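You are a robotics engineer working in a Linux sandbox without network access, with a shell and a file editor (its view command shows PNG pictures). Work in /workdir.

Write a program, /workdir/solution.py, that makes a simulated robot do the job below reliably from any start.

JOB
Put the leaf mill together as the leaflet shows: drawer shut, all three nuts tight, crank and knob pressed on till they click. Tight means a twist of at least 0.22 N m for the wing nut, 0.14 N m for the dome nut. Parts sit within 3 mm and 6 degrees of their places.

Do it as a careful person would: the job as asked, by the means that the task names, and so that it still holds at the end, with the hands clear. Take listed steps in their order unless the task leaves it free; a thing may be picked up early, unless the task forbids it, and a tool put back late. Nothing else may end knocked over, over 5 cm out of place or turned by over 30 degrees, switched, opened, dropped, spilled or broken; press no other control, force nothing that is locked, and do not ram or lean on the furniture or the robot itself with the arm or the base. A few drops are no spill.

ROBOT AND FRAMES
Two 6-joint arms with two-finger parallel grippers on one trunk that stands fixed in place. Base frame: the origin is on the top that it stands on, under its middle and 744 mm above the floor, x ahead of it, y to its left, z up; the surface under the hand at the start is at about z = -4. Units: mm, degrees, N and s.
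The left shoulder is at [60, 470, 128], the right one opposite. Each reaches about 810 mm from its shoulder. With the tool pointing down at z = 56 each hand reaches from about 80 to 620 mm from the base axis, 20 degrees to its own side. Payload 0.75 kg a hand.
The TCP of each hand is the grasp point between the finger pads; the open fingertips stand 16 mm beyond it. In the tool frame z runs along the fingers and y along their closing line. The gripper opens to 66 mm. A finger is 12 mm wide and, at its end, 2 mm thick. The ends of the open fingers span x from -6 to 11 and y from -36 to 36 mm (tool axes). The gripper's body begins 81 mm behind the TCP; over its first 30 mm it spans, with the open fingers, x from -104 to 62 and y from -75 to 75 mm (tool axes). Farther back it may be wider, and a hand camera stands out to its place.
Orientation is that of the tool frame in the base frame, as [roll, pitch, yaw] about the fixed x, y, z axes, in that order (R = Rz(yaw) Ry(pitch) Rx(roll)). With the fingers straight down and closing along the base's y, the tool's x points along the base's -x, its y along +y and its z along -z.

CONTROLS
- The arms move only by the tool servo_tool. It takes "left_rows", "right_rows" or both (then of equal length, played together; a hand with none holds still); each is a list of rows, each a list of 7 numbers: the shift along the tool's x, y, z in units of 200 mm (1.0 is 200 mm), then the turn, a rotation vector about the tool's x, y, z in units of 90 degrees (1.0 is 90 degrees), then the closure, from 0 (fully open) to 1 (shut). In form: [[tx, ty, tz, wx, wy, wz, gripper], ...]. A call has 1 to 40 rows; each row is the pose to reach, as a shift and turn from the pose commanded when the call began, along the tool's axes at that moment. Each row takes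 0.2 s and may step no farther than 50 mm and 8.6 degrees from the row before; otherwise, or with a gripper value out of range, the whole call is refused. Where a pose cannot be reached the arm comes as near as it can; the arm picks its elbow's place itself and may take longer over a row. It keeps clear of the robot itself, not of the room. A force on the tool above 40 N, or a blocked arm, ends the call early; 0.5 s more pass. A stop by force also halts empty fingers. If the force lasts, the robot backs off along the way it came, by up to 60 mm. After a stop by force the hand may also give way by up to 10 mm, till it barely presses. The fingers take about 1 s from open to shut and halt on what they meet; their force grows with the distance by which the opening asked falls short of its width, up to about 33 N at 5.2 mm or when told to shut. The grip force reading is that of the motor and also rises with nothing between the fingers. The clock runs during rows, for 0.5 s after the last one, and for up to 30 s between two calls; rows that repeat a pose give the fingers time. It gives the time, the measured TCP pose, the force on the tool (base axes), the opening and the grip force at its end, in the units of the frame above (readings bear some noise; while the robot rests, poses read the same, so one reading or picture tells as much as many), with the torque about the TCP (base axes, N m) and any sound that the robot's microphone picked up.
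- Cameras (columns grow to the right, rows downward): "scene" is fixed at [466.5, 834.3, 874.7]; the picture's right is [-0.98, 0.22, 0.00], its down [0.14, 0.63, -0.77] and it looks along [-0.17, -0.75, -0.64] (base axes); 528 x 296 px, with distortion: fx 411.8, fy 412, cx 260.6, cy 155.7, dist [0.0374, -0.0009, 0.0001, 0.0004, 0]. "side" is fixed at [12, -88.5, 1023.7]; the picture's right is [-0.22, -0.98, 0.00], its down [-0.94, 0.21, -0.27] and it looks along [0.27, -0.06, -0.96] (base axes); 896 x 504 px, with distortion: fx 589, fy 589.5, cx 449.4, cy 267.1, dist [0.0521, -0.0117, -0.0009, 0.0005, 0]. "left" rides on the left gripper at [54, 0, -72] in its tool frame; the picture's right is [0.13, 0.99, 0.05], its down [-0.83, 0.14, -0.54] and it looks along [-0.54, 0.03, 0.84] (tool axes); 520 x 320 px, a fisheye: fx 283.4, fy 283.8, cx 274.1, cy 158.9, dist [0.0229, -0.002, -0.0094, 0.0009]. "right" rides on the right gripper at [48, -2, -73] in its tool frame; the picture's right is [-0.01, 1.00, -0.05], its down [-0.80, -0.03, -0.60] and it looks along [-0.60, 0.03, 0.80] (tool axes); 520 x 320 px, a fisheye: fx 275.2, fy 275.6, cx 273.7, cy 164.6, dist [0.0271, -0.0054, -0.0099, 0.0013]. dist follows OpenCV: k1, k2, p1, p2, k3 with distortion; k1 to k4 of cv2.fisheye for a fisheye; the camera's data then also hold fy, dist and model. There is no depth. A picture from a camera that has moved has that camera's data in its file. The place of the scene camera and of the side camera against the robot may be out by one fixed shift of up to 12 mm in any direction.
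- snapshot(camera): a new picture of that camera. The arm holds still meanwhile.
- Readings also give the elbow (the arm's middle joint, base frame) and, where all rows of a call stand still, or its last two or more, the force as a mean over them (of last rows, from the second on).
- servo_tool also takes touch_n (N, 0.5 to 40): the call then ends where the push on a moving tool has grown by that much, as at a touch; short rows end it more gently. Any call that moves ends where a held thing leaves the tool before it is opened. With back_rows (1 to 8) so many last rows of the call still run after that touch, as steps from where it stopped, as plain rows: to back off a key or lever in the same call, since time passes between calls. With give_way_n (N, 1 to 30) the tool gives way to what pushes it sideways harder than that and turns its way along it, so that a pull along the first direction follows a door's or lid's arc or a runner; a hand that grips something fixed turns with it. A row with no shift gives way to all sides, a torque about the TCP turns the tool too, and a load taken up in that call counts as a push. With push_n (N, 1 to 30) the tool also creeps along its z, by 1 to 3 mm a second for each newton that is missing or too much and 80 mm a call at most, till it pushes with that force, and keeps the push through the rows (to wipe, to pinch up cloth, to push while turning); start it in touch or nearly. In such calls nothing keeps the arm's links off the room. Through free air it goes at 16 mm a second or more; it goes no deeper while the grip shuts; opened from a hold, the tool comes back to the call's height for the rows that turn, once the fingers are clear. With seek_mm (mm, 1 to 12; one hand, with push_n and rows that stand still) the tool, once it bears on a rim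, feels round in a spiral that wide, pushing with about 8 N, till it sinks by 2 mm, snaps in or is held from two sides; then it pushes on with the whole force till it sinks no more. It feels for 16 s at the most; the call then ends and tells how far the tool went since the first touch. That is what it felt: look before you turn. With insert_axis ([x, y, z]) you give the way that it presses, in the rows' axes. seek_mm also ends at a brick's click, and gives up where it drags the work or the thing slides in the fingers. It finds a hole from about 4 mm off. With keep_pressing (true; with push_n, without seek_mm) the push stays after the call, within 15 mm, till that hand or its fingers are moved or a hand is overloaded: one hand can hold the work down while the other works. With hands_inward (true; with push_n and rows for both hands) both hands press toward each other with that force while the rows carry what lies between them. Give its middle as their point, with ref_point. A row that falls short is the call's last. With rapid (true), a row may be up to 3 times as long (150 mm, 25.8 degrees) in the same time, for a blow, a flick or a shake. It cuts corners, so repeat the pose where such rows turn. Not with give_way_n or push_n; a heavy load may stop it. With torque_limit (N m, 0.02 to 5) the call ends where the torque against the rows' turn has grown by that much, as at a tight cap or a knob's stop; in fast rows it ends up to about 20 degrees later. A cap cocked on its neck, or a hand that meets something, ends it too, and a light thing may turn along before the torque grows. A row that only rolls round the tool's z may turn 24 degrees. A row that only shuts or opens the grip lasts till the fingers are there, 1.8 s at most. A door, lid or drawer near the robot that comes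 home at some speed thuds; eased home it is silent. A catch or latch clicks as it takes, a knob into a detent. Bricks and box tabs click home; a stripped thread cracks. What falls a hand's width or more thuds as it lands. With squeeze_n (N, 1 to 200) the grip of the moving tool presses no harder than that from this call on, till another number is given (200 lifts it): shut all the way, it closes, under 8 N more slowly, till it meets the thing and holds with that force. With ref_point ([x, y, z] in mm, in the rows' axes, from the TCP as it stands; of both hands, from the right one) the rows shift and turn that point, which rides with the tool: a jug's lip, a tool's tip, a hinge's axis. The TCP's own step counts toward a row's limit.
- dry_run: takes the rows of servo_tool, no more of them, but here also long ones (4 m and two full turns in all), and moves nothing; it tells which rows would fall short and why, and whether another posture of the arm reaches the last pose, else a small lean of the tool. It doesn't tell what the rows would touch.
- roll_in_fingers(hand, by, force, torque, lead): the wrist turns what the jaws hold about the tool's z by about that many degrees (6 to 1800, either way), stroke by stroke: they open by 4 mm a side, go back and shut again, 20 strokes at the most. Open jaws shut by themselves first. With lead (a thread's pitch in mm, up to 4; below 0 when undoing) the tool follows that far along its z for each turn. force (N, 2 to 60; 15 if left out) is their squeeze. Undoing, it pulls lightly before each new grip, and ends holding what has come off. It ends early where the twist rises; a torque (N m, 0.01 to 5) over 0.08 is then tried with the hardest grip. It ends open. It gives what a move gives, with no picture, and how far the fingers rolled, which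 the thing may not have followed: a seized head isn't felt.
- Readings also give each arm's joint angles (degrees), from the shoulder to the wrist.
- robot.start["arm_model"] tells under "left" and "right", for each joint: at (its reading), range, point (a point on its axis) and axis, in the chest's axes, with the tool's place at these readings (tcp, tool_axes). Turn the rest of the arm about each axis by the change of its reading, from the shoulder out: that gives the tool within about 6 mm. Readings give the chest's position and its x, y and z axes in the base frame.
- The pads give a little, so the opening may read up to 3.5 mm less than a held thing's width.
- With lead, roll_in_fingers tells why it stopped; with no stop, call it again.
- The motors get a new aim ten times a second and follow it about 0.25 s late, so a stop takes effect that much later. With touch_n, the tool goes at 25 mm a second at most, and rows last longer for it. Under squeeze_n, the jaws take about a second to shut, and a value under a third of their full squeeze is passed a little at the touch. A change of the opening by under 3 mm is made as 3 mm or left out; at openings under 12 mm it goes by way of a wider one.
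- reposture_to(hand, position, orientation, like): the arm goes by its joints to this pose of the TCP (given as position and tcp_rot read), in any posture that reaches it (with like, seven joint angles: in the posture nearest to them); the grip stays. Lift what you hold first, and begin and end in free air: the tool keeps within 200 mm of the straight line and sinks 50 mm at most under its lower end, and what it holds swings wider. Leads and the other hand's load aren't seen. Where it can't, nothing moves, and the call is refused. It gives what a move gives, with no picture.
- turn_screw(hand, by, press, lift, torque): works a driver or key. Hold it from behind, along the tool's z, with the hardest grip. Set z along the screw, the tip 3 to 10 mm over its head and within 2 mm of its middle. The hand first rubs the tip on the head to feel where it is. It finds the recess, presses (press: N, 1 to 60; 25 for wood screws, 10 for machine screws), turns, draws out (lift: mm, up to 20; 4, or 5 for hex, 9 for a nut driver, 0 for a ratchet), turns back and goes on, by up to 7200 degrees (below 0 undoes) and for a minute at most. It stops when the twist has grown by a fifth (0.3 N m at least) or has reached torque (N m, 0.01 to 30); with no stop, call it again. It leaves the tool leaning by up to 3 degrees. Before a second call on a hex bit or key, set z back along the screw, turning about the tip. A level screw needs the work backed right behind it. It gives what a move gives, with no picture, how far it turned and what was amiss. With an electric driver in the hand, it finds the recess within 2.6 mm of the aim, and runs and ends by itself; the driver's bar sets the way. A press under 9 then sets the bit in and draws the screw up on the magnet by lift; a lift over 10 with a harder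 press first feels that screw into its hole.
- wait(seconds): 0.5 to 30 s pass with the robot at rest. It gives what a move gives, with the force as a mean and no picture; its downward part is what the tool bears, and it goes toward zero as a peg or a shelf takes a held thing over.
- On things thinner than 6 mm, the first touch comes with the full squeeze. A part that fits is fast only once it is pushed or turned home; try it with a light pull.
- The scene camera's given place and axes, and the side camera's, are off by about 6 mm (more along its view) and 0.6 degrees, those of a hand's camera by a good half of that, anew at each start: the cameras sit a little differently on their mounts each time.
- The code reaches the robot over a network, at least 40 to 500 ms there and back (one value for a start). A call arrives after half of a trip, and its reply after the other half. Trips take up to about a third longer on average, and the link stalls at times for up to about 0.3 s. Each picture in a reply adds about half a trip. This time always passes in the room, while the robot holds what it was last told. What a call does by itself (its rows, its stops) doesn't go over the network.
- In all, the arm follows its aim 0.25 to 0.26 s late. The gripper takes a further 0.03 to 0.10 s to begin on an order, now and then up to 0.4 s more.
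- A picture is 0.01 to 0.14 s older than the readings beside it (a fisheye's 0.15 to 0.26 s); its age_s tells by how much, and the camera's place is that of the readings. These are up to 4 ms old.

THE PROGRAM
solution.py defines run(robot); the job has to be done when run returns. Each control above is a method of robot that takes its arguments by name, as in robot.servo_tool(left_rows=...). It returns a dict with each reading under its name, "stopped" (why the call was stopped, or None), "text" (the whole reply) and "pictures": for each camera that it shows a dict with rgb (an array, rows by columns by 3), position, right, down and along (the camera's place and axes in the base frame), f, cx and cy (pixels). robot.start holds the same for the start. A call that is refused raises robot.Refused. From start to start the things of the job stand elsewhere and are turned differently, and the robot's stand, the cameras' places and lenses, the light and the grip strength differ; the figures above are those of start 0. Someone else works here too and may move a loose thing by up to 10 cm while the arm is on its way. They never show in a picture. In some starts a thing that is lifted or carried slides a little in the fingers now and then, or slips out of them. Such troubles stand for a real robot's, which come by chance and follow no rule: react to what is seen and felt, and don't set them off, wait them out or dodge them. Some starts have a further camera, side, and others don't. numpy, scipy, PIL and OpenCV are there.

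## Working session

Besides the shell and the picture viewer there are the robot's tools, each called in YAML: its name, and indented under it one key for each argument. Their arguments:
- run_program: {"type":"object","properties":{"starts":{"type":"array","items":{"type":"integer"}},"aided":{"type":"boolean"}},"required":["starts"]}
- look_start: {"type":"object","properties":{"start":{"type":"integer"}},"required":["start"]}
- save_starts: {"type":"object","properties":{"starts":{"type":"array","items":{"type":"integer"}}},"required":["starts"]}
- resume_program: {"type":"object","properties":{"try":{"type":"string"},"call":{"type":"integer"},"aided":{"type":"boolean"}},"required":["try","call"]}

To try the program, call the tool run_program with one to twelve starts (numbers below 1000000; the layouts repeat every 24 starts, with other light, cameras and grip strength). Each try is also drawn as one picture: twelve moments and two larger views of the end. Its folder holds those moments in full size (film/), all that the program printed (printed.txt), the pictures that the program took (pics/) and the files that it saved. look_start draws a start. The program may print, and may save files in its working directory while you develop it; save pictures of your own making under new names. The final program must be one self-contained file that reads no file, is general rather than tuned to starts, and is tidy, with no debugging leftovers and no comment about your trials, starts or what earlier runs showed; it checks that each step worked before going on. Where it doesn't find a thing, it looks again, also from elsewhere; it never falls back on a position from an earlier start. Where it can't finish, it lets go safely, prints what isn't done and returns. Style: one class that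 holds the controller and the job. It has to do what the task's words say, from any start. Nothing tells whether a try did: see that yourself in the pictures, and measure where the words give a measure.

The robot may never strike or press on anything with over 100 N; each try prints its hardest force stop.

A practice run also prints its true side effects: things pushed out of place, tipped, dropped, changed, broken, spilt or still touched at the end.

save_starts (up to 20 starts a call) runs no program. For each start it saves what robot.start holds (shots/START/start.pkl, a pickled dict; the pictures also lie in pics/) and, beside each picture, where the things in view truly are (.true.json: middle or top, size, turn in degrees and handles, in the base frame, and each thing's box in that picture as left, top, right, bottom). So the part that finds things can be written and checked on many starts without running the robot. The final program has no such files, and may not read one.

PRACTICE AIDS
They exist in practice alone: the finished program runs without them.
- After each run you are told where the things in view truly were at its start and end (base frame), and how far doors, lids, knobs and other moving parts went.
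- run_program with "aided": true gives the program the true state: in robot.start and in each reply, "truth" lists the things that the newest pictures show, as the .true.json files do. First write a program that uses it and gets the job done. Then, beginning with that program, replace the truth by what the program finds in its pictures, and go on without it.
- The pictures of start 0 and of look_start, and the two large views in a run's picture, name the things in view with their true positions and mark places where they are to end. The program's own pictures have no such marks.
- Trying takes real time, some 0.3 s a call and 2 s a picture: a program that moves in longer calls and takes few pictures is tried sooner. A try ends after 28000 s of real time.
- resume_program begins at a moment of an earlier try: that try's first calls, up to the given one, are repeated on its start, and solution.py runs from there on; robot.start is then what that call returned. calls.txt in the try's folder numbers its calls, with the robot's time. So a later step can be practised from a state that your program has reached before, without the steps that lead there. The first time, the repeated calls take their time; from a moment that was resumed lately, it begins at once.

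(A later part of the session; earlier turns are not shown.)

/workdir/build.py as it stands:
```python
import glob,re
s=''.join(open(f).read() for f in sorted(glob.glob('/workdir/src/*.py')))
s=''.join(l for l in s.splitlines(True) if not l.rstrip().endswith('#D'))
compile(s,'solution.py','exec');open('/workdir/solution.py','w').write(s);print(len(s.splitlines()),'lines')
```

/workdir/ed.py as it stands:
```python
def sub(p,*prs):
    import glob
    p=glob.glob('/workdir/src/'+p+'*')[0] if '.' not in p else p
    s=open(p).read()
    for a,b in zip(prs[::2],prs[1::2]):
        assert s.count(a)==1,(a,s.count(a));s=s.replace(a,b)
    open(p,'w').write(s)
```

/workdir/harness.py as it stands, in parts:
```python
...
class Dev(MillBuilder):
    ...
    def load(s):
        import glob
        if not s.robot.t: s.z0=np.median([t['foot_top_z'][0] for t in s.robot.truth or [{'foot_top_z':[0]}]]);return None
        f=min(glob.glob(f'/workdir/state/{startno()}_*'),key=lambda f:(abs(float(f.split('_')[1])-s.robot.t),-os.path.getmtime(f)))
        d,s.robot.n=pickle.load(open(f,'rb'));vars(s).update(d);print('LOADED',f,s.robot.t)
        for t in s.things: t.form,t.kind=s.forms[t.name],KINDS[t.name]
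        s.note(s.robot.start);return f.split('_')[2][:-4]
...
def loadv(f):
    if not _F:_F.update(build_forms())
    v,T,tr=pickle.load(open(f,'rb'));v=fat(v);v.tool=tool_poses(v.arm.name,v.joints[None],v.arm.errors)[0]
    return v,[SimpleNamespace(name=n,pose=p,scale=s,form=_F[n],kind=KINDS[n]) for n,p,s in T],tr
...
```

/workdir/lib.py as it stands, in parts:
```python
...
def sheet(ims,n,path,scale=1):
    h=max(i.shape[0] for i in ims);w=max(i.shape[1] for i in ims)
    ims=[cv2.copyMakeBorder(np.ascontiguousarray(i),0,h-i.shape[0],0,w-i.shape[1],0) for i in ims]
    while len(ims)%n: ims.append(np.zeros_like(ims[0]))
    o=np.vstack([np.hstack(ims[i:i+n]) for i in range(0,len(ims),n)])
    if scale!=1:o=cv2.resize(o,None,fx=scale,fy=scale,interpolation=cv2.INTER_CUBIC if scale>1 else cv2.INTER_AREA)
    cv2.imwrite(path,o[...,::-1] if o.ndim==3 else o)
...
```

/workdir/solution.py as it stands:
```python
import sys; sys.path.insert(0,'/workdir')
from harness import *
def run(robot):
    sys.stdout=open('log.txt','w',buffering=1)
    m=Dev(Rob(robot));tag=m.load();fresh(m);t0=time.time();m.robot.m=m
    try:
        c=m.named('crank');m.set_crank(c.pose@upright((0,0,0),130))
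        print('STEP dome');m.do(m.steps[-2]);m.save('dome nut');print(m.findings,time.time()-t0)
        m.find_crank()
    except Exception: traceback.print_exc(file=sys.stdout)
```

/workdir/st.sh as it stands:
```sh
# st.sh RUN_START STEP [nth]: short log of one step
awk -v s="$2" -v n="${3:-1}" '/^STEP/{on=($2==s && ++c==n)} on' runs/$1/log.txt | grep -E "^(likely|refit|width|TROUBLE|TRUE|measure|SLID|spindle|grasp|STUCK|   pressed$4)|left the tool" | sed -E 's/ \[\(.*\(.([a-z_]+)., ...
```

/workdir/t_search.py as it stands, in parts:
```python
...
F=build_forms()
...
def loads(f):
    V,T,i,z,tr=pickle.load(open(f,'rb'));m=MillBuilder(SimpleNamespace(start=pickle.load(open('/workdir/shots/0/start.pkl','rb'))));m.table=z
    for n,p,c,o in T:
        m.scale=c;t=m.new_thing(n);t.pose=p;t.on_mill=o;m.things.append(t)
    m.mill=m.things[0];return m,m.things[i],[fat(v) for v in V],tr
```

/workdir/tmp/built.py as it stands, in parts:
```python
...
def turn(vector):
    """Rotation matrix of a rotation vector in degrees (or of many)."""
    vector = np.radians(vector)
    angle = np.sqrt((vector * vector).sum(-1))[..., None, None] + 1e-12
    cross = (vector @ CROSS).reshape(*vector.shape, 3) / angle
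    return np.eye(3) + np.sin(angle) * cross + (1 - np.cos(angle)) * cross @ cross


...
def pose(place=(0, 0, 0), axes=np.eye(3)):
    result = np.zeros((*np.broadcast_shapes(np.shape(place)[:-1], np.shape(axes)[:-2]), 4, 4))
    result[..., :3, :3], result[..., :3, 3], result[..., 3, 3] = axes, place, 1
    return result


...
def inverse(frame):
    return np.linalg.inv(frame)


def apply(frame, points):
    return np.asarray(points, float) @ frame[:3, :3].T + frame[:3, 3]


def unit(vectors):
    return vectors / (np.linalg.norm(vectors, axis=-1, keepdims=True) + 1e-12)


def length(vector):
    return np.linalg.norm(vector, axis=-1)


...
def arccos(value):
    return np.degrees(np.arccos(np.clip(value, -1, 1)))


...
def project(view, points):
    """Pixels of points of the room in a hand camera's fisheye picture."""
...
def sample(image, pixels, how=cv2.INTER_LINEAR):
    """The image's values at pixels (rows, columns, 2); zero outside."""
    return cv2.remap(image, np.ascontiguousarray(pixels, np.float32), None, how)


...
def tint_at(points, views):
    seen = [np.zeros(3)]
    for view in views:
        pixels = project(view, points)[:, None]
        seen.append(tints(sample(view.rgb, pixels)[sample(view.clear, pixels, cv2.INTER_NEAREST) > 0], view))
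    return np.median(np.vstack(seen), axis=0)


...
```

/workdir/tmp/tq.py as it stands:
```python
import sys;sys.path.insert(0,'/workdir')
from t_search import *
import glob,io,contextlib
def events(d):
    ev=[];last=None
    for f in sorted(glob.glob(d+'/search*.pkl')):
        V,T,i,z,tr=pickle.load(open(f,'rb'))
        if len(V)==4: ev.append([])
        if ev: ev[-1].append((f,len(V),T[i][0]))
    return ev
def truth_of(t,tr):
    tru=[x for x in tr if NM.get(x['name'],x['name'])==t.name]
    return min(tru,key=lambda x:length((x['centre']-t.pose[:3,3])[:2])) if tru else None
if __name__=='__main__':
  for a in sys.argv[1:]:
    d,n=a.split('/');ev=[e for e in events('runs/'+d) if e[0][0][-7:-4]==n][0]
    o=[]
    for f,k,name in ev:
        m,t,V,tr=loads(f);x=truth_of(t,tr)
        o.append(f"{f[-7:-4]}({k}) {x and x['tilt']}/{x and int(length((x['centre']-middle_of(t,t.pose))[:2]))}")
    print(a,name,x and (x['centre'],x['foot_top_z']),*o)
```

View /workdir/tmp/a.png

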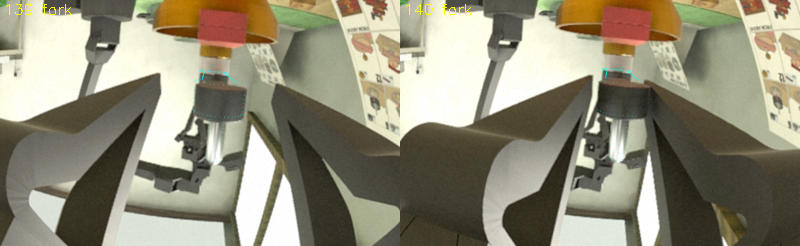

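```bash
cd /workdir && cat tmp/shv.py t_search.py | head -50; ls runs/046_start{79,80,81}/search*; bash st.sh 046_start80 spindle | grep -v ^grasp | head -30; bash st.sh 046_start79 spindle | grep -v ^grasp | head -20;  bash st.sh 046_start81 crank | grep -v ^grasp | head -12
```

```text
import sys;sys.path.insert(0,'/workdir');sys.path.insert(0,'/workdir/tmp')
from tq import *
ims=[]
for a in sys.argv[1:]:
    d,n=a.split('/');m,t,V,tr=loads(f'runs/{d}/search{n}.pkl');x=truth_of(t,tr)
    for v in (V+V)[:4]:
        im=v.rgb.copy();p=project(v,np.array([x['centre']],float))[0];cv2.circle(im,tuple(int(q) for q in p),14,(255,0,255),1);ims.append(cv2.resize(im,(390,240),interpolation=cv2.INTER_AREA))
cv2.imwrite('tmp/a.png',np.vstack([np.hstack(ims[i:i+4]) for i in range(0,len(ims),4)])[...,::-1])
from harness import *
F=build_forms()
import lib; lib.build_forms=lambda:F
def loads(f):
    V,T,i,z,tr=pickle.load(open(f,'rb'));m=MillBuilder(SimpleNamespace(start=pickle.load(open('/workdir/shots/0/start.pkl','rb'))));m.table=z
    for n,p,c,o in T:
        m.scale=c;t=m.new_thing(n);t.pose=p;t.on_mill=o;m.things.append(t)
    m.mill=m.things[0];return m,m.things[i],[fat(v) for v in V],tr
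runs/046_start79/search020.pkl
runs/046_start79/search021.pkl
runs/046_start80/search020.pkl
runs/046_start80/search021.pkl
runs/046_start80/search048.pkl
runs/046_start80/search049.pkl
runs/046_start80/search071.pkl
runs/046_start80/search072.pkl
runs/046_start80/search174.pkl
runs/046_start80/search175.pkl
runs/046_start81/search022.pkl
runs/046_start81/search023.pkl
runs/046_start81/search053.pkl
runs/046_start81/search054.pkl
runs/046_start81/search137.pkl
runs/046_start81/search138.pkl
spindle 0.39 tip [-0.29 -1.73] moved [-0.29 -1.73]
TRUE spindle [513, -389, 65] 141 0 [-4, 133] mill z [ 4.22 148.73]
refit peg block 0.47 [-0.32 0.04 0 ]
width spindle 6.1 6.6
 #267 583s r 13 [427.2, -249.1, 150.7] [-177, -0.1, -118.3]
TROUBLE the hand was stopped on its way @carry.travel
TROUBLE the spindle isn't where it was [('let_go', 2103), ('check_load', 1534)]
spindle 0.17 tip [-8.42 13.77] moved [-7.73 13.87]
TRUE spindle [425, -201, 7] -36 81 [-9, 22] mill z [-1.05 31.64]
likely spindle [ 434 -273]81 [ 526 -156]90
likely spindle [ 434 -273]81 [ 525 -188]90
refit spindle 0.7 [-0.21 -0.77 -0 ]
refit spindle 0.64 [-0.31 -2.32 -0 ]
width spindle 6.1 6.6
STUCK spindle 1
STUCK spindle 2
STUCK spindle 3
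STUCK spindle 4
STUCK spindle 5
 pressed 5 [0.4 1.6 1.5]
spindle 0.38 tip [ 0.33 -0.29] moved [0.03 0.73]
      2 TRUE spindle [328, -105, 120] -29 180 [52, 189] mill z [ 63.29 207.8 ]
spindle 0.45 tip [-0.09 -0.57] moved [-0.09 -0.57]
TRUE spindle [472, -402, 73] 39 0 [1, 145] mill z [ 4.03 149.25]
refit peg block 0.66 [-0.52 -0.49 0 ]
width spindle 6.5 6.9
 #244 579s r 6 [407.8, -219.6, 206.6] [-176.8, 0.5, -130.4]
TROUBLE the hand was stopped on its way @carry.travel
TROUBLE the spindle isn't where it was [('let_go', 2103), ('check_load', 1534)]
spindle 0.16 tip [ 7.75 -5.36] moved [ 7.62 -5.03]
TRUE spindle [476, -264, 12] 97 99 [-4, 29] mill z [-1.01 32.27]
likely spindle [ 540 -118]90 [ 404 -271]97
likely spindle [ 551 -232]90 [ 552 -264]90
refit spindle 0.56 [-0.01 -0.21 0 ]
      7 grasp spindle right -inf []
      6 grasp spindle left -inf []
      6 grasp spindle right -inf []
      6 grasp spindle left -inf []
refit clamp plate 0.73 [-0 -0.5 -0 ]
width clamp plate 9.6 10.9
      7 grasp spindle right -inf []
      6 grasp spindle left -inf []
spindle 0.45 tip [ 0.08 -0.26] moved [-0.7 -0.62]
TRUE spindle [345, -120, 135] 106 0 [59, 210] mill z [ 62.51 207.73]
refit crank 0.69 [-1.72 0.65 0 ]
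width crank 20.7 21.6
 #1163 2808s r 20 [361.1, -124, 256.4] [-178.6, -0.7, -91.2]
TROUBLE the hand was stopped on its way @carry.travel
TROUBLE the crank isn't where it was [('let_go', 2103), ('check_load', 1534)]
      2 likely crank [ 419 -116]0 [ 419 -116]0
refit crank 0.62 [-0.09 -0.15 0 ]
spindle 0.44 tip [-0.07 -0.33] moved [-0.14 -0.08]
TRUE spindle [345, -120, 135] 106 0 [59, 210] mill z [ 62.51 207.73]
     23 grasp crank right -inf []
```

```bash
cd /workdir && cat src/e_parts.py
```

```text
# ---------------------------------------------------------------- the parts, at their middle size

FRONT, SILL, SOCKET_TOP, DECK, STUD_TOP, STUD_SPAN = -47.0, 12.6, 66.9, 72.4, 123.8, 73.5
PLATE_REST, PLATE_TOP = 12.5, 107.7
SPINDLE_FOOT, SPINDLE_LENGTH, CRANK_FOOT, CRANK_TOP, CRANK_THROW = 62.4, 145.0, 184.1, 195.0, 78.3


def tube(outer, inner, low, high):
    return lathe((inner, low), (outer, low), (outer, high), (inner, high))


def stud(low, high, thread, y=0.0):
    return lathe((0, low), (3.6, low), (3.6, high - thread, 0), (3.9, high - thread + 1), (3.9, high - 1, 0),
                 (3, high), (0, high), at=pose(EY * y))


def build_forms():
    """The shape of each thing. Its origin lies in the middle of its foot, its z points up,
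    and in the finished mill all are turned alike."""
    wings = []
    for yaw in (0, 180):
        end = upright((0, 0, 0), yaw) @ pose((0, 13.6, 15.2), turn(EX * 47))
        wings += [block(1.8, (-10, 0), 4.9, at=end),
                  lathe((0, -1.8), (5, -1.8), (5, 1.8), (0, 1.8), at=end @ pose(axes=turn(EY * 90)))]
    return {
        "base": shape(block((FRONT, 49.7), 93, (55.3, DECK)), block((FRONT, 49.7), (40.4, 93), (SILL, 55.3)),
                      block((FRONT, 49.7), (-93, -40.4), (SILL, 55.3)), block((40, 49.7), 40.4, (SILL, 55.3)),
                      block((-55.3, 58), 105, (0, SILL)), tube(32.2, 28.6, DECK, 76.4),
                      *[stud(DECK, STUD_TOP, 18, side * STUD_SPAN) for side in (-1, 1)],
                      holes=[lathe((12.2, 55.3), (19.2, 55.3), (19.2, DECK), (0, DECK), (0, 58.7), (9, 58.7),
                                   (9, SOCKET_TOP), (12.2, SOCKET_TOP))]),
        "drawer": shape(block((0, 80.5), 38.5, (0, 3)), block((0, 80.5), (35.7, 38.5), (3, 39.7)),
                        block((0, 80.5), (-38.5, -35.7), (3, 39.7)), block((77.7, 80.5), 35.7, (3, 39.7)),
                        block((0, 2.8), 35.7, (3, 39.7)), block((-8.5, 0), 44.3, (0, 44)),
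                        lathe((0, 8.5), (3.5, 8.5), (3.5, 13), (8.3, 16), (8.3, 25), (6.5, 26.5), (0, 26.5),
                              at=pose((0, 0, 22.8), turn(EY * -90)))),
        "clamp plate": shape(block(28.1, 89, (0, 8.1)), holes=[
            rod(17.9, 0, 8.1), rod(4.3, 0, 8.1, 0, STUD_SPAN), rod(4.3, 0, 8.1, 0, -STUD_SPAN)]),
        "hopper": shape(lathe((14.1, 0), (16.8, 0), (16.8, 7), (25.9, 7), (33.3, 20, 0), (39.5, 32, 0), (43.2, 44, 0),
                              (45, 56), (42.2, 56), (40.4, 44, 0), (36.5, 32, 0), (29.8, 20, 0), (21, 11, 0), (14.1, 10))),
        "peg block": shape(block(24.3, 24.3, (0, 32.5)), holes=[rod(4.3, 4, 32.5)]),
        "bearing bar": shape(block(11.6, 51.6, (8, 15.3)), block(11.6, (47.1, 51.6), (0, 8)),
                             block(11.6, (-51.6, -47.1), (0, 8)), holes=[rod(6.9, 8, 15.3)]),
        "crank": shape(tube(10.4, 4.2, 0, 10.9), block(7, (5 - CRANK_THROW, -7), (0, 10.9)),
                       rod(9.6, 0, 10.9, 0, -CRANK_THROW), rod(2.9, 10.9, 31.3, 0, -CRANK_THROW)),
        "ring burr": shape(lathe((19.5, 0), (27, 0), (27, 27), (20.7, 27))),
        "cone burr": shape(lathe((4.4, 0), (17.8, 0), (9.3, 18.6, 0), (9.3, 25.4), (4.4, 25.4))),
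        "foot bearing": shape(lathe((0, 0), (8.4, 0), (8.4, 23.4), (4.3, 23.4), (4.3, 4), (0, 4))),
        "spacer": shape(tube(8.6, 4.2, 0, 26.8)),
        "wing nut": shape(tube(7.9, 3.9, 0, 11.4), *wings),
        "flanged bush": shape(lathe((3.9, 0), (6.3, 0), (6.3, 6.5), (11.4, 6.5), (11.4, 14.3), (3.9, 14.3))),
        "nylon collar": shape(tube(10.6, 3.9, 0, 11.6)),
        "dome nut": shape(lathe((0, 0), (12.9, 0), (12.9, 11, 0), (11.6, 15, 0), (7.3, 18.5, 0), (0, 20.3, 0))),
        "knob": shape(lathe((0, 0), (8.9, 0), (8.9, 9.8, 0), (12, 14, 0), (13.7, 23, 0), (12.1, 29.9),
                            (6, 32.4, 0), (0, 33, 0))),
        "spindle": shape(stud(0, SPINDLE_LENGTH, 13)),
        "spindle's tip": shape(lathe((0, 118), (3.6, 118, 0), (3.6, 132, 0), (3.9, 133), (3.9, 144, 0), (3, 145), (0, 145)))}


def pinch(width, tip, x=0.0, y=0.0, yaws=(0,), leans=(0,), roll=0.0, gap=7.0, spare=False):
    """Ways to take a part: the pads close on that width at x, y and reach down to the height
    tip. They come down with a gap to each side. A spare way serves only to move it about."""
    return [SimpleNamespace(width=width, point=np.array([x, y, tip]), lean=lean, gap=gap, spare=spare,
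                            axes=turn(EX * roll) @ hand_axes(yaw, lean)) for yaw in yaws for lean in leans]


def round_pinch(width, tip, yaws=(0,), gap=7.0):
    """From above, or aslant where something is in the way."""
    return pinch(width, tip, yaws=yaws, gap=gap) + pinch(width, tip, yaws=yaws, leans=(-20, 20, 35), gap=5, spare=True)


def righting_pinch(width, low, high, lean=45, yaws=(0,)):
    """Steep ways between two heights, to stand up a part that has fallen on its side or on its head."""
    return [grasp for angle, tip in ((lean, low), (90, (low + high) / 2 - 5.5), (135, high - 13.4), (180, high - 8))
            for side in (1, -1) for grasp in pinch(width, tip, -1.5 * side, 0, yaws, (angle * side,), gap=5, spare=True)]


def face_pinch(low, high, x=1.0, y=0.0, sides=(1,)):
    """Ways to take a part that has fallen on its side by its top and its bottom."""
    return [grasp for side, roll in product(sides, (90, -90))
            for grasp in pinch(high - low, (low + high) / 2, -side * x, y, (0,), (90 * side,), roll, 5, True)]


def tipping_pinch(width, low, high, y):
    """Ways to turn a long flat part back over, from its back or from its edge."""
    return pinch(width, high - 14, y=y, yaws=(90, -90), leans=(120, 135, -120, -135), gap=5, spare=True) + face_pinch(
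        low, high, 4, y, (1, -1))


def hand_on(grasp, scale):
    """The tool's pose in the frame of the part that it takes."""
    corner = abs(grasp.axes[2] * [5.5, 0, 4]).sum()
    return pose(grasp.point * scale + EZ * corner - grasp.axes @ (PAD - 4 * EZ), grasp.axes)


def fingertips(yaw, lean=0.0):
    """The tool's pose with the middle between the fingertips at the origin."""
    return pose(axes=hand_axes(yaw, lean)) @ pose(-PAD)


def kind(tint, period=0, grasps=(), count=1, two_faced=False):
    """tint: the colour against the table's. period: the turn after which it looks the same, 0 if round.
    two_faced: it is the same upside down."""
    return SimpleNamespace(tint=np.array(tint), period=period, grasps=list(grasps), count=count, two_faced=two_faced,
                           glare=GLARES.get(tint))


BRASS, RED, STEEL, WOOD = (-0.5, 0.15, 0.75), (-0.37, 0.6, -0.13), (-0.35, -0.03, -0.04), (-0.36, 0.17, 0.2)
GLARES = {BRASS: (0.3, -0.08, 0.1), RED: (0.3, -0.08, 0.1), STEEL: (0.4, -0.1, -0.25)}
BAR_END = pinch(23.2, 11, y=-38, yaws=(90,), leans=(0, 20), gap=5, spare=True)
KINDS = {
    "base": kind(WOOD, 360),
    "drawer": kind(WOOD, 360, [grasp for y in (-17, 17) for grasp in pinch(11.3, 22, -2.85, y, (90, -90), (0, 20, -20))]),
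    "clamp plate": kind(RED, 180, pinch(56.2, 1.5, yaws=(90,), leans=(24, 30), gap=4)
                        + pinch(11, 0.5, 22.6, yaws=(90, -90), leans=(0, 20), gap=5, spare=True), two_faced=True),
    "hopper": kind((-1.2, 0.55, 0.62), 0, pinch(5.6, 41, y=41, yaws=(0, 180), roll=-15)
                   + pinch(5.6, 40, y=41.5, yaws=(0, 180), leans=(35, -35), roll=-15, spare=True)
                   + pinch(33.6, -5, leans=(120, -120), gap=5, spare=True)),
    "peg block": kind(WOOD, 90),
    "bearing bar": kind(RED, 180, round_pinch(23.2, 5, (90,)) + BAR_END + tipping_pinch(23.2, 8, 15.3, 16)),
    "crank": kind((-0.46, -0.11, -0.2), 360, round_pinch(20.8, 2.5, (90, -90))
                  + pinch(14, 2.5, y=-40, yaws=(90, -90), spare=True) + tipping_pinch(14, 0, 10.9, -40)),
    "ring burr": kind((-0.8, -0.02, -0.04), 0, pinch(54, 14, leans=(26, 31, 36), gap=5)
                      + pinch(7.5, 14, y=23.3, yaws=(0, 180), leans=(0, -15), gap=5, spare=True) + righting_pinch(54, 7, 20)),
    "cone burr": kind(STEEL, 0, pinch(18.6, 17.5, leans=(26, 32))
                      + pinch(18.6, 18, leans=(0, -15), spare=True) + righting_pinch(18.6, 18, 25, 62)),
    "spacer": kind((-0.9, -0.06, -0.16), 0, round_pinch(17.2, 14) + righting_pinch(17.2, 8, 19) + face_pinch(0, 26.8),
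                   2, two_faced=True),
    "knob": kind((-0.75, 0.12, -0.14), 0, round_pinch(27.4, 16, (90,)) + righting_pinch(27.4, 15, 31)),
    "nylon collar": kind((0.35, -0.08, -0.2), 0, round_pinch(21.2, 3) + righting_pinch(21.2, 1, 10.6) + face_pinch(0, 11.6, 3),
                         two_faced=True),
    "dome nut": kind(BRASS, 0, round_pinch(25.8, 3) + righting_pinch(25.8, 1, 14)),
    "foot bearing": kind(BRASS, 0, round_pinch(16.8, 14, gap=5) + righting_pinch(16.8, 6, 18) + face_pinch(0, 23.4)),
    "flanged bush": kind(BRASS, 0, round_pinch(22.8, 7.5) + righting_pinch(22.8, 5, 13.6) + face_pinch(0, 14.3)),
    "wing nut": kind(BRASS, 180, round_pinch(15.8, 3, (90,)) + righting_pinch(37, 8.5, 19.5, yaws=(0, 14, -14))
                     + pinch(15.8, -1, yaws=(90,), leans=(135, 180), gap=5, spare=True) + face_pinch(0, 11.4)
                     + pinch(15.8, -1, yaws=(90,), leans=(50, -50), gap=5, spare=True) + righting_pinch(15.8, -6, 10), 2),
    "spindle": kind((0.05, -0.06, -0.17), 0, pinch(7, 85) + pinch(7, 68, -3.6, leans=(45,)) + pinch(7, 68, 3.6, leans=(-45,))
                    + [grasp for tip in (67, 45, 89) for grasp in pinch(7, tip, -1, leans=(90,), gap=5, spare=True)])}


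def step(name, z, y=0.0, stops=(), loose=0, tight=0.0, rim=0.0, period=None):
    """A step of the leaflet: the part's foot goes to y, z in the mill. On the way down it first meets something
    at the first of the stops. The others are heights where it may have caught; it passes the loose ones with room
    to spare. If the last mm are tight, it is pressed home by a rim of that width. period: the turns that are as
    good at the goal."""
    return SimpleNamespace(name=name, y=y, z=z, stops=stops, loose=loose, tight=tight, rim=rim, thing=None, tries=0,
                           snug=False, moved=False, period=KINDS[name].period if period is None else period)


def on_spindle(step):
    return step.y == 0 and step.stops[0] > 190


WING_NUT_TWIST, DOME_NUT_TWIST = 0.42, 0.28  # N m as read, with a margin for the wrist's friction
DOWN_STUD, DOWN_SPINDLE = (STUD_TOP, 120, 115, 110, 105, 100), (207.3, 203, 198, 193, 188)
STEPS = [
    step("drawer", SILL, stops=(SILL + 25,)),
    step("foot bearing", 58.7, stops=(SOCKET_TOP,), tight=4.2, rim=12.7),
    step("spindle", SPINDLE_FOOT, stops=(82.1, 78, 73, 68)),
    step("cone burr", 82.1, stops=(*DOWN_SPINDLE, 183, 178, 173)),
    step("ring burr", DECK, stops=(207.3, 203, 81), loose=2, tight=3, rim=47.7),
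    *[step("spacer", DECK, side * STUD_SPAN, (*DOWN_STUD, 95)) for side in (1, -1)],
    step("clamp plate", 99.5, stops=(207.3, 203, 127, *DOWN_STUD[1:-1]), loose=2),
    *[step("wing nut", 115.9, side * STUD_SPAN, DOWN_STUD[:2], period=0) for side in (1, -1)],
    step("hopper", 100.6, stops=(207.3, 203, 111, 104), loose=2),
    step("bearing bar", 148.9, stops=(199.3, 195, 190, 160, 153)),
    step("flanged bush", 157.8, stops=(*DOWN_SPINDLE, 167), tight=2.5, rim=16),
    step("nylon collar", 172.1, stops=DOWN_SPINDLE),
    step("crank", CRANK_FOOT, stops=DOWN_SPINDLE[:-1], tight=4.5, rim=15.5),
    step("dome nut", 196, stops=DOWN_SPINDLE[:1], tight=7.5),
    step("knob", CRANK_TOP, -CRANK_THROW, (215.5, 211.5), tight=12, period=180)]


def off_neighbour(points):
    """How far points stay from the tall kit on the next workplace to the left."""
    return np.maximum(410 - points[..., 1], points[..., 2] - 270)


def off_leaflet(points):
    """How far points in the mill's frame stay from the leaflet, which leans behind the mill."""
    x, y, z = np.moveaxis(points, -1, 0)
    return np.max([0.88 * (200 + 0.55 * z - x), np.abs(y + 15) - 240, z - 290], axis=0)
```

```bash
cd /workdir && cat > tmp/ends.py <<'EOF'
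import sys;sys.path.insert(0,'/workdir')
from t_search import *
import glob
def strip(v,F,s,k=4,z0=-10,z1=160):
    c=v.pose[:3,3];a=F[:3,2];side=unit(np.cross(a,apply(F,EZ*70)-c))
    U,W=np.meshgrid(np.arange(z0,z1,1/k),np.arange(-7,7,1/k))
    P=F[:3,3]+U[...,None]*a*s+W[...,None]*side
    return sample(v.rgb,project(v,P),cv2.INTER_CUBIC).astype(np.uint8)
ims=[]
for d,n in (('046_start79','021'),('046_start80','021'),('046_start81','023')):
    for f in sorted(glob.glob(f'runs/{d}/v0*_pre.pkl')):
        if 0<int(f.split('/v')[1][:3])-int(n)<=3:
            v,T,tr=loadv(f);ims.append(strip(v,T[0].pose,T[0].scale))
    for f in sorted(glob.glob(f'runs/{d}/v0*_spin.pkl'))[-2:]:
        v,T,tr=loadv(f);ims.append(strip(v,T[0].pose,T[0].scale))
    ims.append(0*ims[-1])
sheet(ims,1,'tmp/a.png')
EOF
python tmp/ends.py
```

```text
(no output)
```

View /workdir/tmp/a.png

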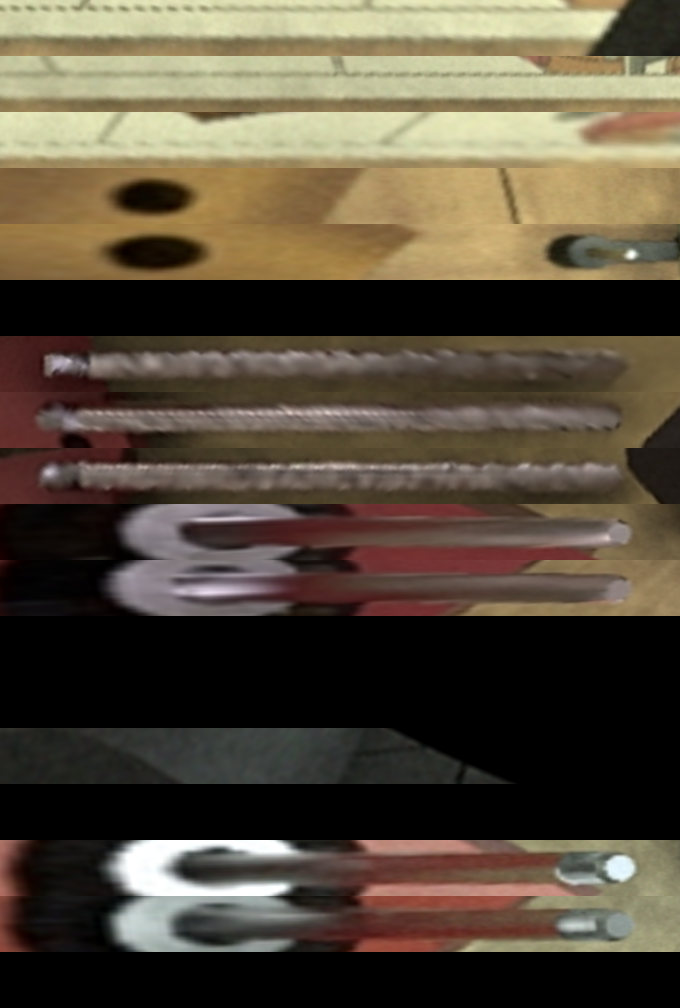

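```bash
cd /workdir && grep -n "def tint_at" -A12 src/*.py | cut -d- -f3- ; cat tmp/tq.py; cat > tmp/ends2.py <<'EOF'
import sys;sys.path.insert(0,'/workdir');sys.path.insert(0,'/workdir/tmp')
from tq import *
import glob
for f in sorted(glob.glob('runs/*/search*.pkl')):
    V,T,i,z,tr=pickle.load(open(f,'rb'))
    if T[i][0]!='spindle' or len(V)!=6: continue
    m,t,V,tr=loads(f);n=int(f[-7:-4]);g=glob.glob(f[:-13]+f'v{n+1:03d}_pre.pkl')
    if not g: continue
    v,TT,_=loadv(g[0]);P=TT[0].pose;x=truth_of(t,tr)
    def stepv(frame):
        shades=[[tint_at(apply(frame,np.outer([z,z+1],EZ)*m.scale),[view])[0] for z in range(126,139,2)] for view in V]
        return np.ptp(shades,axis=1)
    Q=P@pose(EZ*145*m.scale,turn(EX*180))
    print(f[5:],'off',length(apply(P,EZ*72.5*m.scale)-x['centre']).round(),'mill',apply(inverse(m.mill.pose)@P,EZ*72).round(),'tilt',x['tilt'],arccos(P[2,2]).round(),stepv(P),stepv(Q))
EOF
python tmp/ends2.py
```

```text
src/f_find.py:159:def tint_at(points, views):
    seen = [np.zeros(3)]
    for view in views:
        pixels = project(view, points)[:, None]
        seen.append(tints(sample(view.rgb, pixels)[sample(view.clear, pixels, cv2.INTER_NEAREST) > 0], view))
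    return np.median(np.vstack(seen), axis=0)
import sys;sys.path.insert(0,'/workdir')
from t_search import *
import glob,io,contextlib
def events(d):
    ev=[];last=None
    for f in sorted(glob.glob(d+'/search*.pkl')):
        V,T,i,z,tr=pickle.load(open(f,'rb'))
        if len(V)==4: ev.append([])
        if ev: ev[-1].append((f,len(V),T[i][0]))
    return ev
def truth_of(t,tr):
    tru=[x for x in tr if NM.get(x['name'],x['name'])==t.name]
    return min(tru,key=lambda x:length((x['centre']-t.pose[:3,3])[:2])) if tru else None
if __name__=='__main__':
  for a in sys.argv[1:]:
    d,n=a.split('/');ev=[e for e in events('runs/'+d) if e[0][0][-7:-4]==n][0]
    o=[]
    for f,k,name in ev:
        m,t,V,tr=loads(f);x=truth_of(t,tr)
        o.append(f"{f[-7:-4]}({k}) {x and x['tilt']}/{x and int(length((x['centre']-middle_of(t,t.pose))[:2]))}")
    print(a,name,x and (x['centre'],x['foot_top_z']),*o)
045_start55/search024.pkl off 3.0 mill [  82. -158.    4.] tilt 90 90.0 [0.3  0.47 0.19 1.01 0.33 0.75] [0.21 0.08 0.17 0.22 0.25 0.22]
045_start55/search037.pkl off 3.0 mill [  82. -159.    4.] tilt 90 90.0 [0.5  0.51 0.38 0.   0.23 0.22] [0.32 0.11 0.32 0.16 0.31 0.16]
045_start56/search019.pkl off 89.0 mill [ 196. -131.    4.] tilt 90 90.0 [0.05 0.   0.07 0.   0.03 0.03] [0.07 0.08 0.03 0.07 0.   0.08]
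045_start56/search053.pkl off 159.0 mill [205.  -2.   4.] tilt 90 90.0 [0.01 0.03 0.03 0.02 0.02 0.03] [0.03 0.04 0.03 0.02 0.02 0.03]
045_start56/search082.pkl off 168.0 mill [  -6. -235.   72.] tilt 90 0.0 [0. 0. 0. 0. 0. 0.] [0.   0.   0.   0.   0.   0.47]
045_start57/search040.pkl off 226.0 mill [ -43. -340.   72.] tilt 90 0.0 [0. 0. 0. 0. 0. 0.] [0.   0.   0.   0.88 0.   0.  ]
045_start57/search079.pkl off 226.0 mill [ -43. -340.   72.] tilt 90 0.0 [0. 0. 0. 0. 0. 0.] [0. 0. 0. 0. 0. 0.]
046_start79/search021.pkl off 129.0 mill [201. -48.   4.] tilt 99 90.0 [0.31 0.02 0.43 0.   0.   0.03] [0.03 0.03 0.18 0.04 0.09 0.05]
046_start80/search021.pkl off 4.0 mill [ 97. -99.  15.] tilt 81 99.0 [0.17 0.12 0.1  0.36 0.31 0.21] [0.53 0.23 0.39 0.37 0.   0.35]
```

```bash
cd /workdir && sed -i 's/range(126,139,2)/range(128,137,2)/; s/return np.ptp(shades,axis=1)/return np.abs(np.diff(shades)).max(1).sum().round(2)/' tmp/ends2.py && python tmp/ends2.py | grep "off [0-9]\.0"; python - <<'EOF'
import json,glob,numpy as np
r=[]
for d in sorted(glob.glob('/workdir/shots/*')):
    T={}
    for f in glob.glob(d+'/pics/*.true.json'):
        j=json.load(open(f))
        for t in (j if isinstance(j,list) else j.get('things',[])):
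            c=t.get('centre') or t.get('middle');T[(t['name'],tuple(c))]=c
    r+=[(c[0],c[1],n[0],d[-2:]) for n,c in T.items() if -400<c[1]<110]
print(sorted(r)[-8:])
EOF
```

```text
045_start55/search024.pkl off 3.0 mill [  82. -158.    4.] tilt 90 90.0 1.88 0.66
045_start55/search037.pkl off 3.0 mill [  82. -159.    4.] tilt 90 90.0 0.7 0.54
046_start80/search021.pkl off 4.0 mill [ 97. -99.  15.] tilt 81 99.0 0.68 1.39
[(508.0, -295.0, 'crank', '/9'), (513.0, -389.0, 'spindle', '/8'), (517.0, -382.0, 'crank', '13'), (518.0, -326.0, 'spindle', '22'), (520.0, 95.0, 'copper hopper', '/9'), (539.0, -392.0, 'spindle', '17'), (548.0, -376.0, 'spindle', '/3'), (571.0, -329.0, 'spindle', '/6')]
```

```bash
cd /workdir && cat > tmp/e2.py <<'EOF'
import sys; sys.path.insert(0,'/workdir')
from ed import sub
sub('z2',
'''        """Finds the ends of the spindle where it lies. Its thread is darker than the shaft next to it."""
        def darkening(frame):
            shaft, thread = (apply(frame, np.outer(np.arange(z, z + 6, 0.5), EZ) * self.scale) for z in (126, 137))
            return sum(tint_at(shaft, [view])[0] - tint_at(thread, [view])[0] for view in views)
''','''        """Finds the ends of the spindle where it lies. Its brightness jumps where the thread begins."""
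        def jump(frame):
            stretches = [apply(frame, np.outer((z, z + 1), EZ) * self.scale) for z in range(128, 137, 2)]
            return sum(np.abs(np.diff([tint_at(points, [view])[0] for points in stretches])).max() for view in views)
''','key=darkening','key=jump',
'''not (x > 205 and -230 < y < 200)''','''not (x > (188 if thing.name == "spindle" else 205) and -230 < y < 200)''')
EOF
python tmp/e2.py && python build.py && wc solution.py && python -m pyflakes solution.py 2>&1 | head; grep -n "#" solution.py | grep -v "# ----" | cut -c1-190; sed -n 1,30p solution.py; grep -n "print\|open(" solution.py; awk 'length>135' solution.py | wc -l
```

```text
2149 lines
  2149  14401 119449 solution.py
python3.13: No module named pyflakes
99:JOINT_GIVE = np.array([0.7, 0.19, 0.23, 0.6, 0.5, 7.0])  # degrees for each N m
101:# Spread of an arm's unknown errors: a turn and a shift at each joint and at the camera,
102:# the sag of each joint under the arm's weight, and the camera's focal length in percent.
228:# Where the hands look from: x, y, z, the camera's heading, the lean and the sideways roll.
436:# A finger's sections along the tool's z: z, where its inner and its outer face begin in x,
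437:# where both end, and its thickness.
439:PAD = np.array([3.5, 0.7, 15.5])  # the middle between the fingertips, in the tool frame
458:# The fingers' rail, the camera, the bracket opposite it, and the wrist.
764:WING_NUT_TWIST, DOME_NUT_TWIST = 0.42, 0.28  # N m as read, with a margin for the wrist's friction
797:TABLE = (20, -610), (620, 350)  # the corners of the part that is searched
1182:        lowest = self.table + np.where(np.abs(tools[:, 1, 3] + 130) < 410, 55, 115)  # other kits lie to both sides
1268:                results.append((max(merit, merit * edges) if propped else merit, frame))  # more edges explained count more
1427:        for most in (3.6, 8):  # the shaft mirrors its surroundings, so the tip is looked for first
1459:            merit -= 20 * (np.abs(tools[:, 2, 1]) - np.abs(tools[:, 2, 1]).min())  # the fingers close as level as they can
1534:        if abs(tool[2, 1]) > 0.5:  # a finger is under the part
1642:            # The spindle goes aside with the part; a tilt centres the bore's mouth on the shoulder under its thread.
1774:            step.tight = 4.5  # let go, it slides down as far as its catch
"""Puts the leaf mill together as its leaflet shows."""
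from contextlib import suppress
from itertools import islice, product
from types import SimpleNamespace

import cv2
import numpy as np
from scipy.fft import fft2, ifft2
from scipy.ndimage import binary_erosion
from scipy.spatial import ConvexHull, cKDTree
from scipy.spatial.transform import Rotation

# ---------------------------------------------------------------- poses

EX, EY, EZ = np.eye(3)
CROSS = np.array([np.cross(np.eye(3), axis).ravel() for axis in np.eye(3)])


def turn(vector):
    """Rotation matrix of a rotation vector in degrees (or of many)."""
    vector = np.radians(vector)
    angle = np.sqrt((vector * vector).sum(-1))[..., None, None] + 1e-12
    cross = (vector @ CROSS).reshape(*vector.shape, 3) / angle
    return np.eye(3) + np.sin(angle) * cross + (1 - np.cos(angle)) * cross @ cross


def turn_of(matrix):
    return Rotation.from_matrix(matrix).as_rotvec(degrees=True)


2113:                print(f"Trouble: {trouble}.")
2140:            print(f"The mill is put together: {', '.join(self.findings)}.")
2142:            print(f"Stopped, as {trouble}. Not done: {', '.join(left)}.")
1
```

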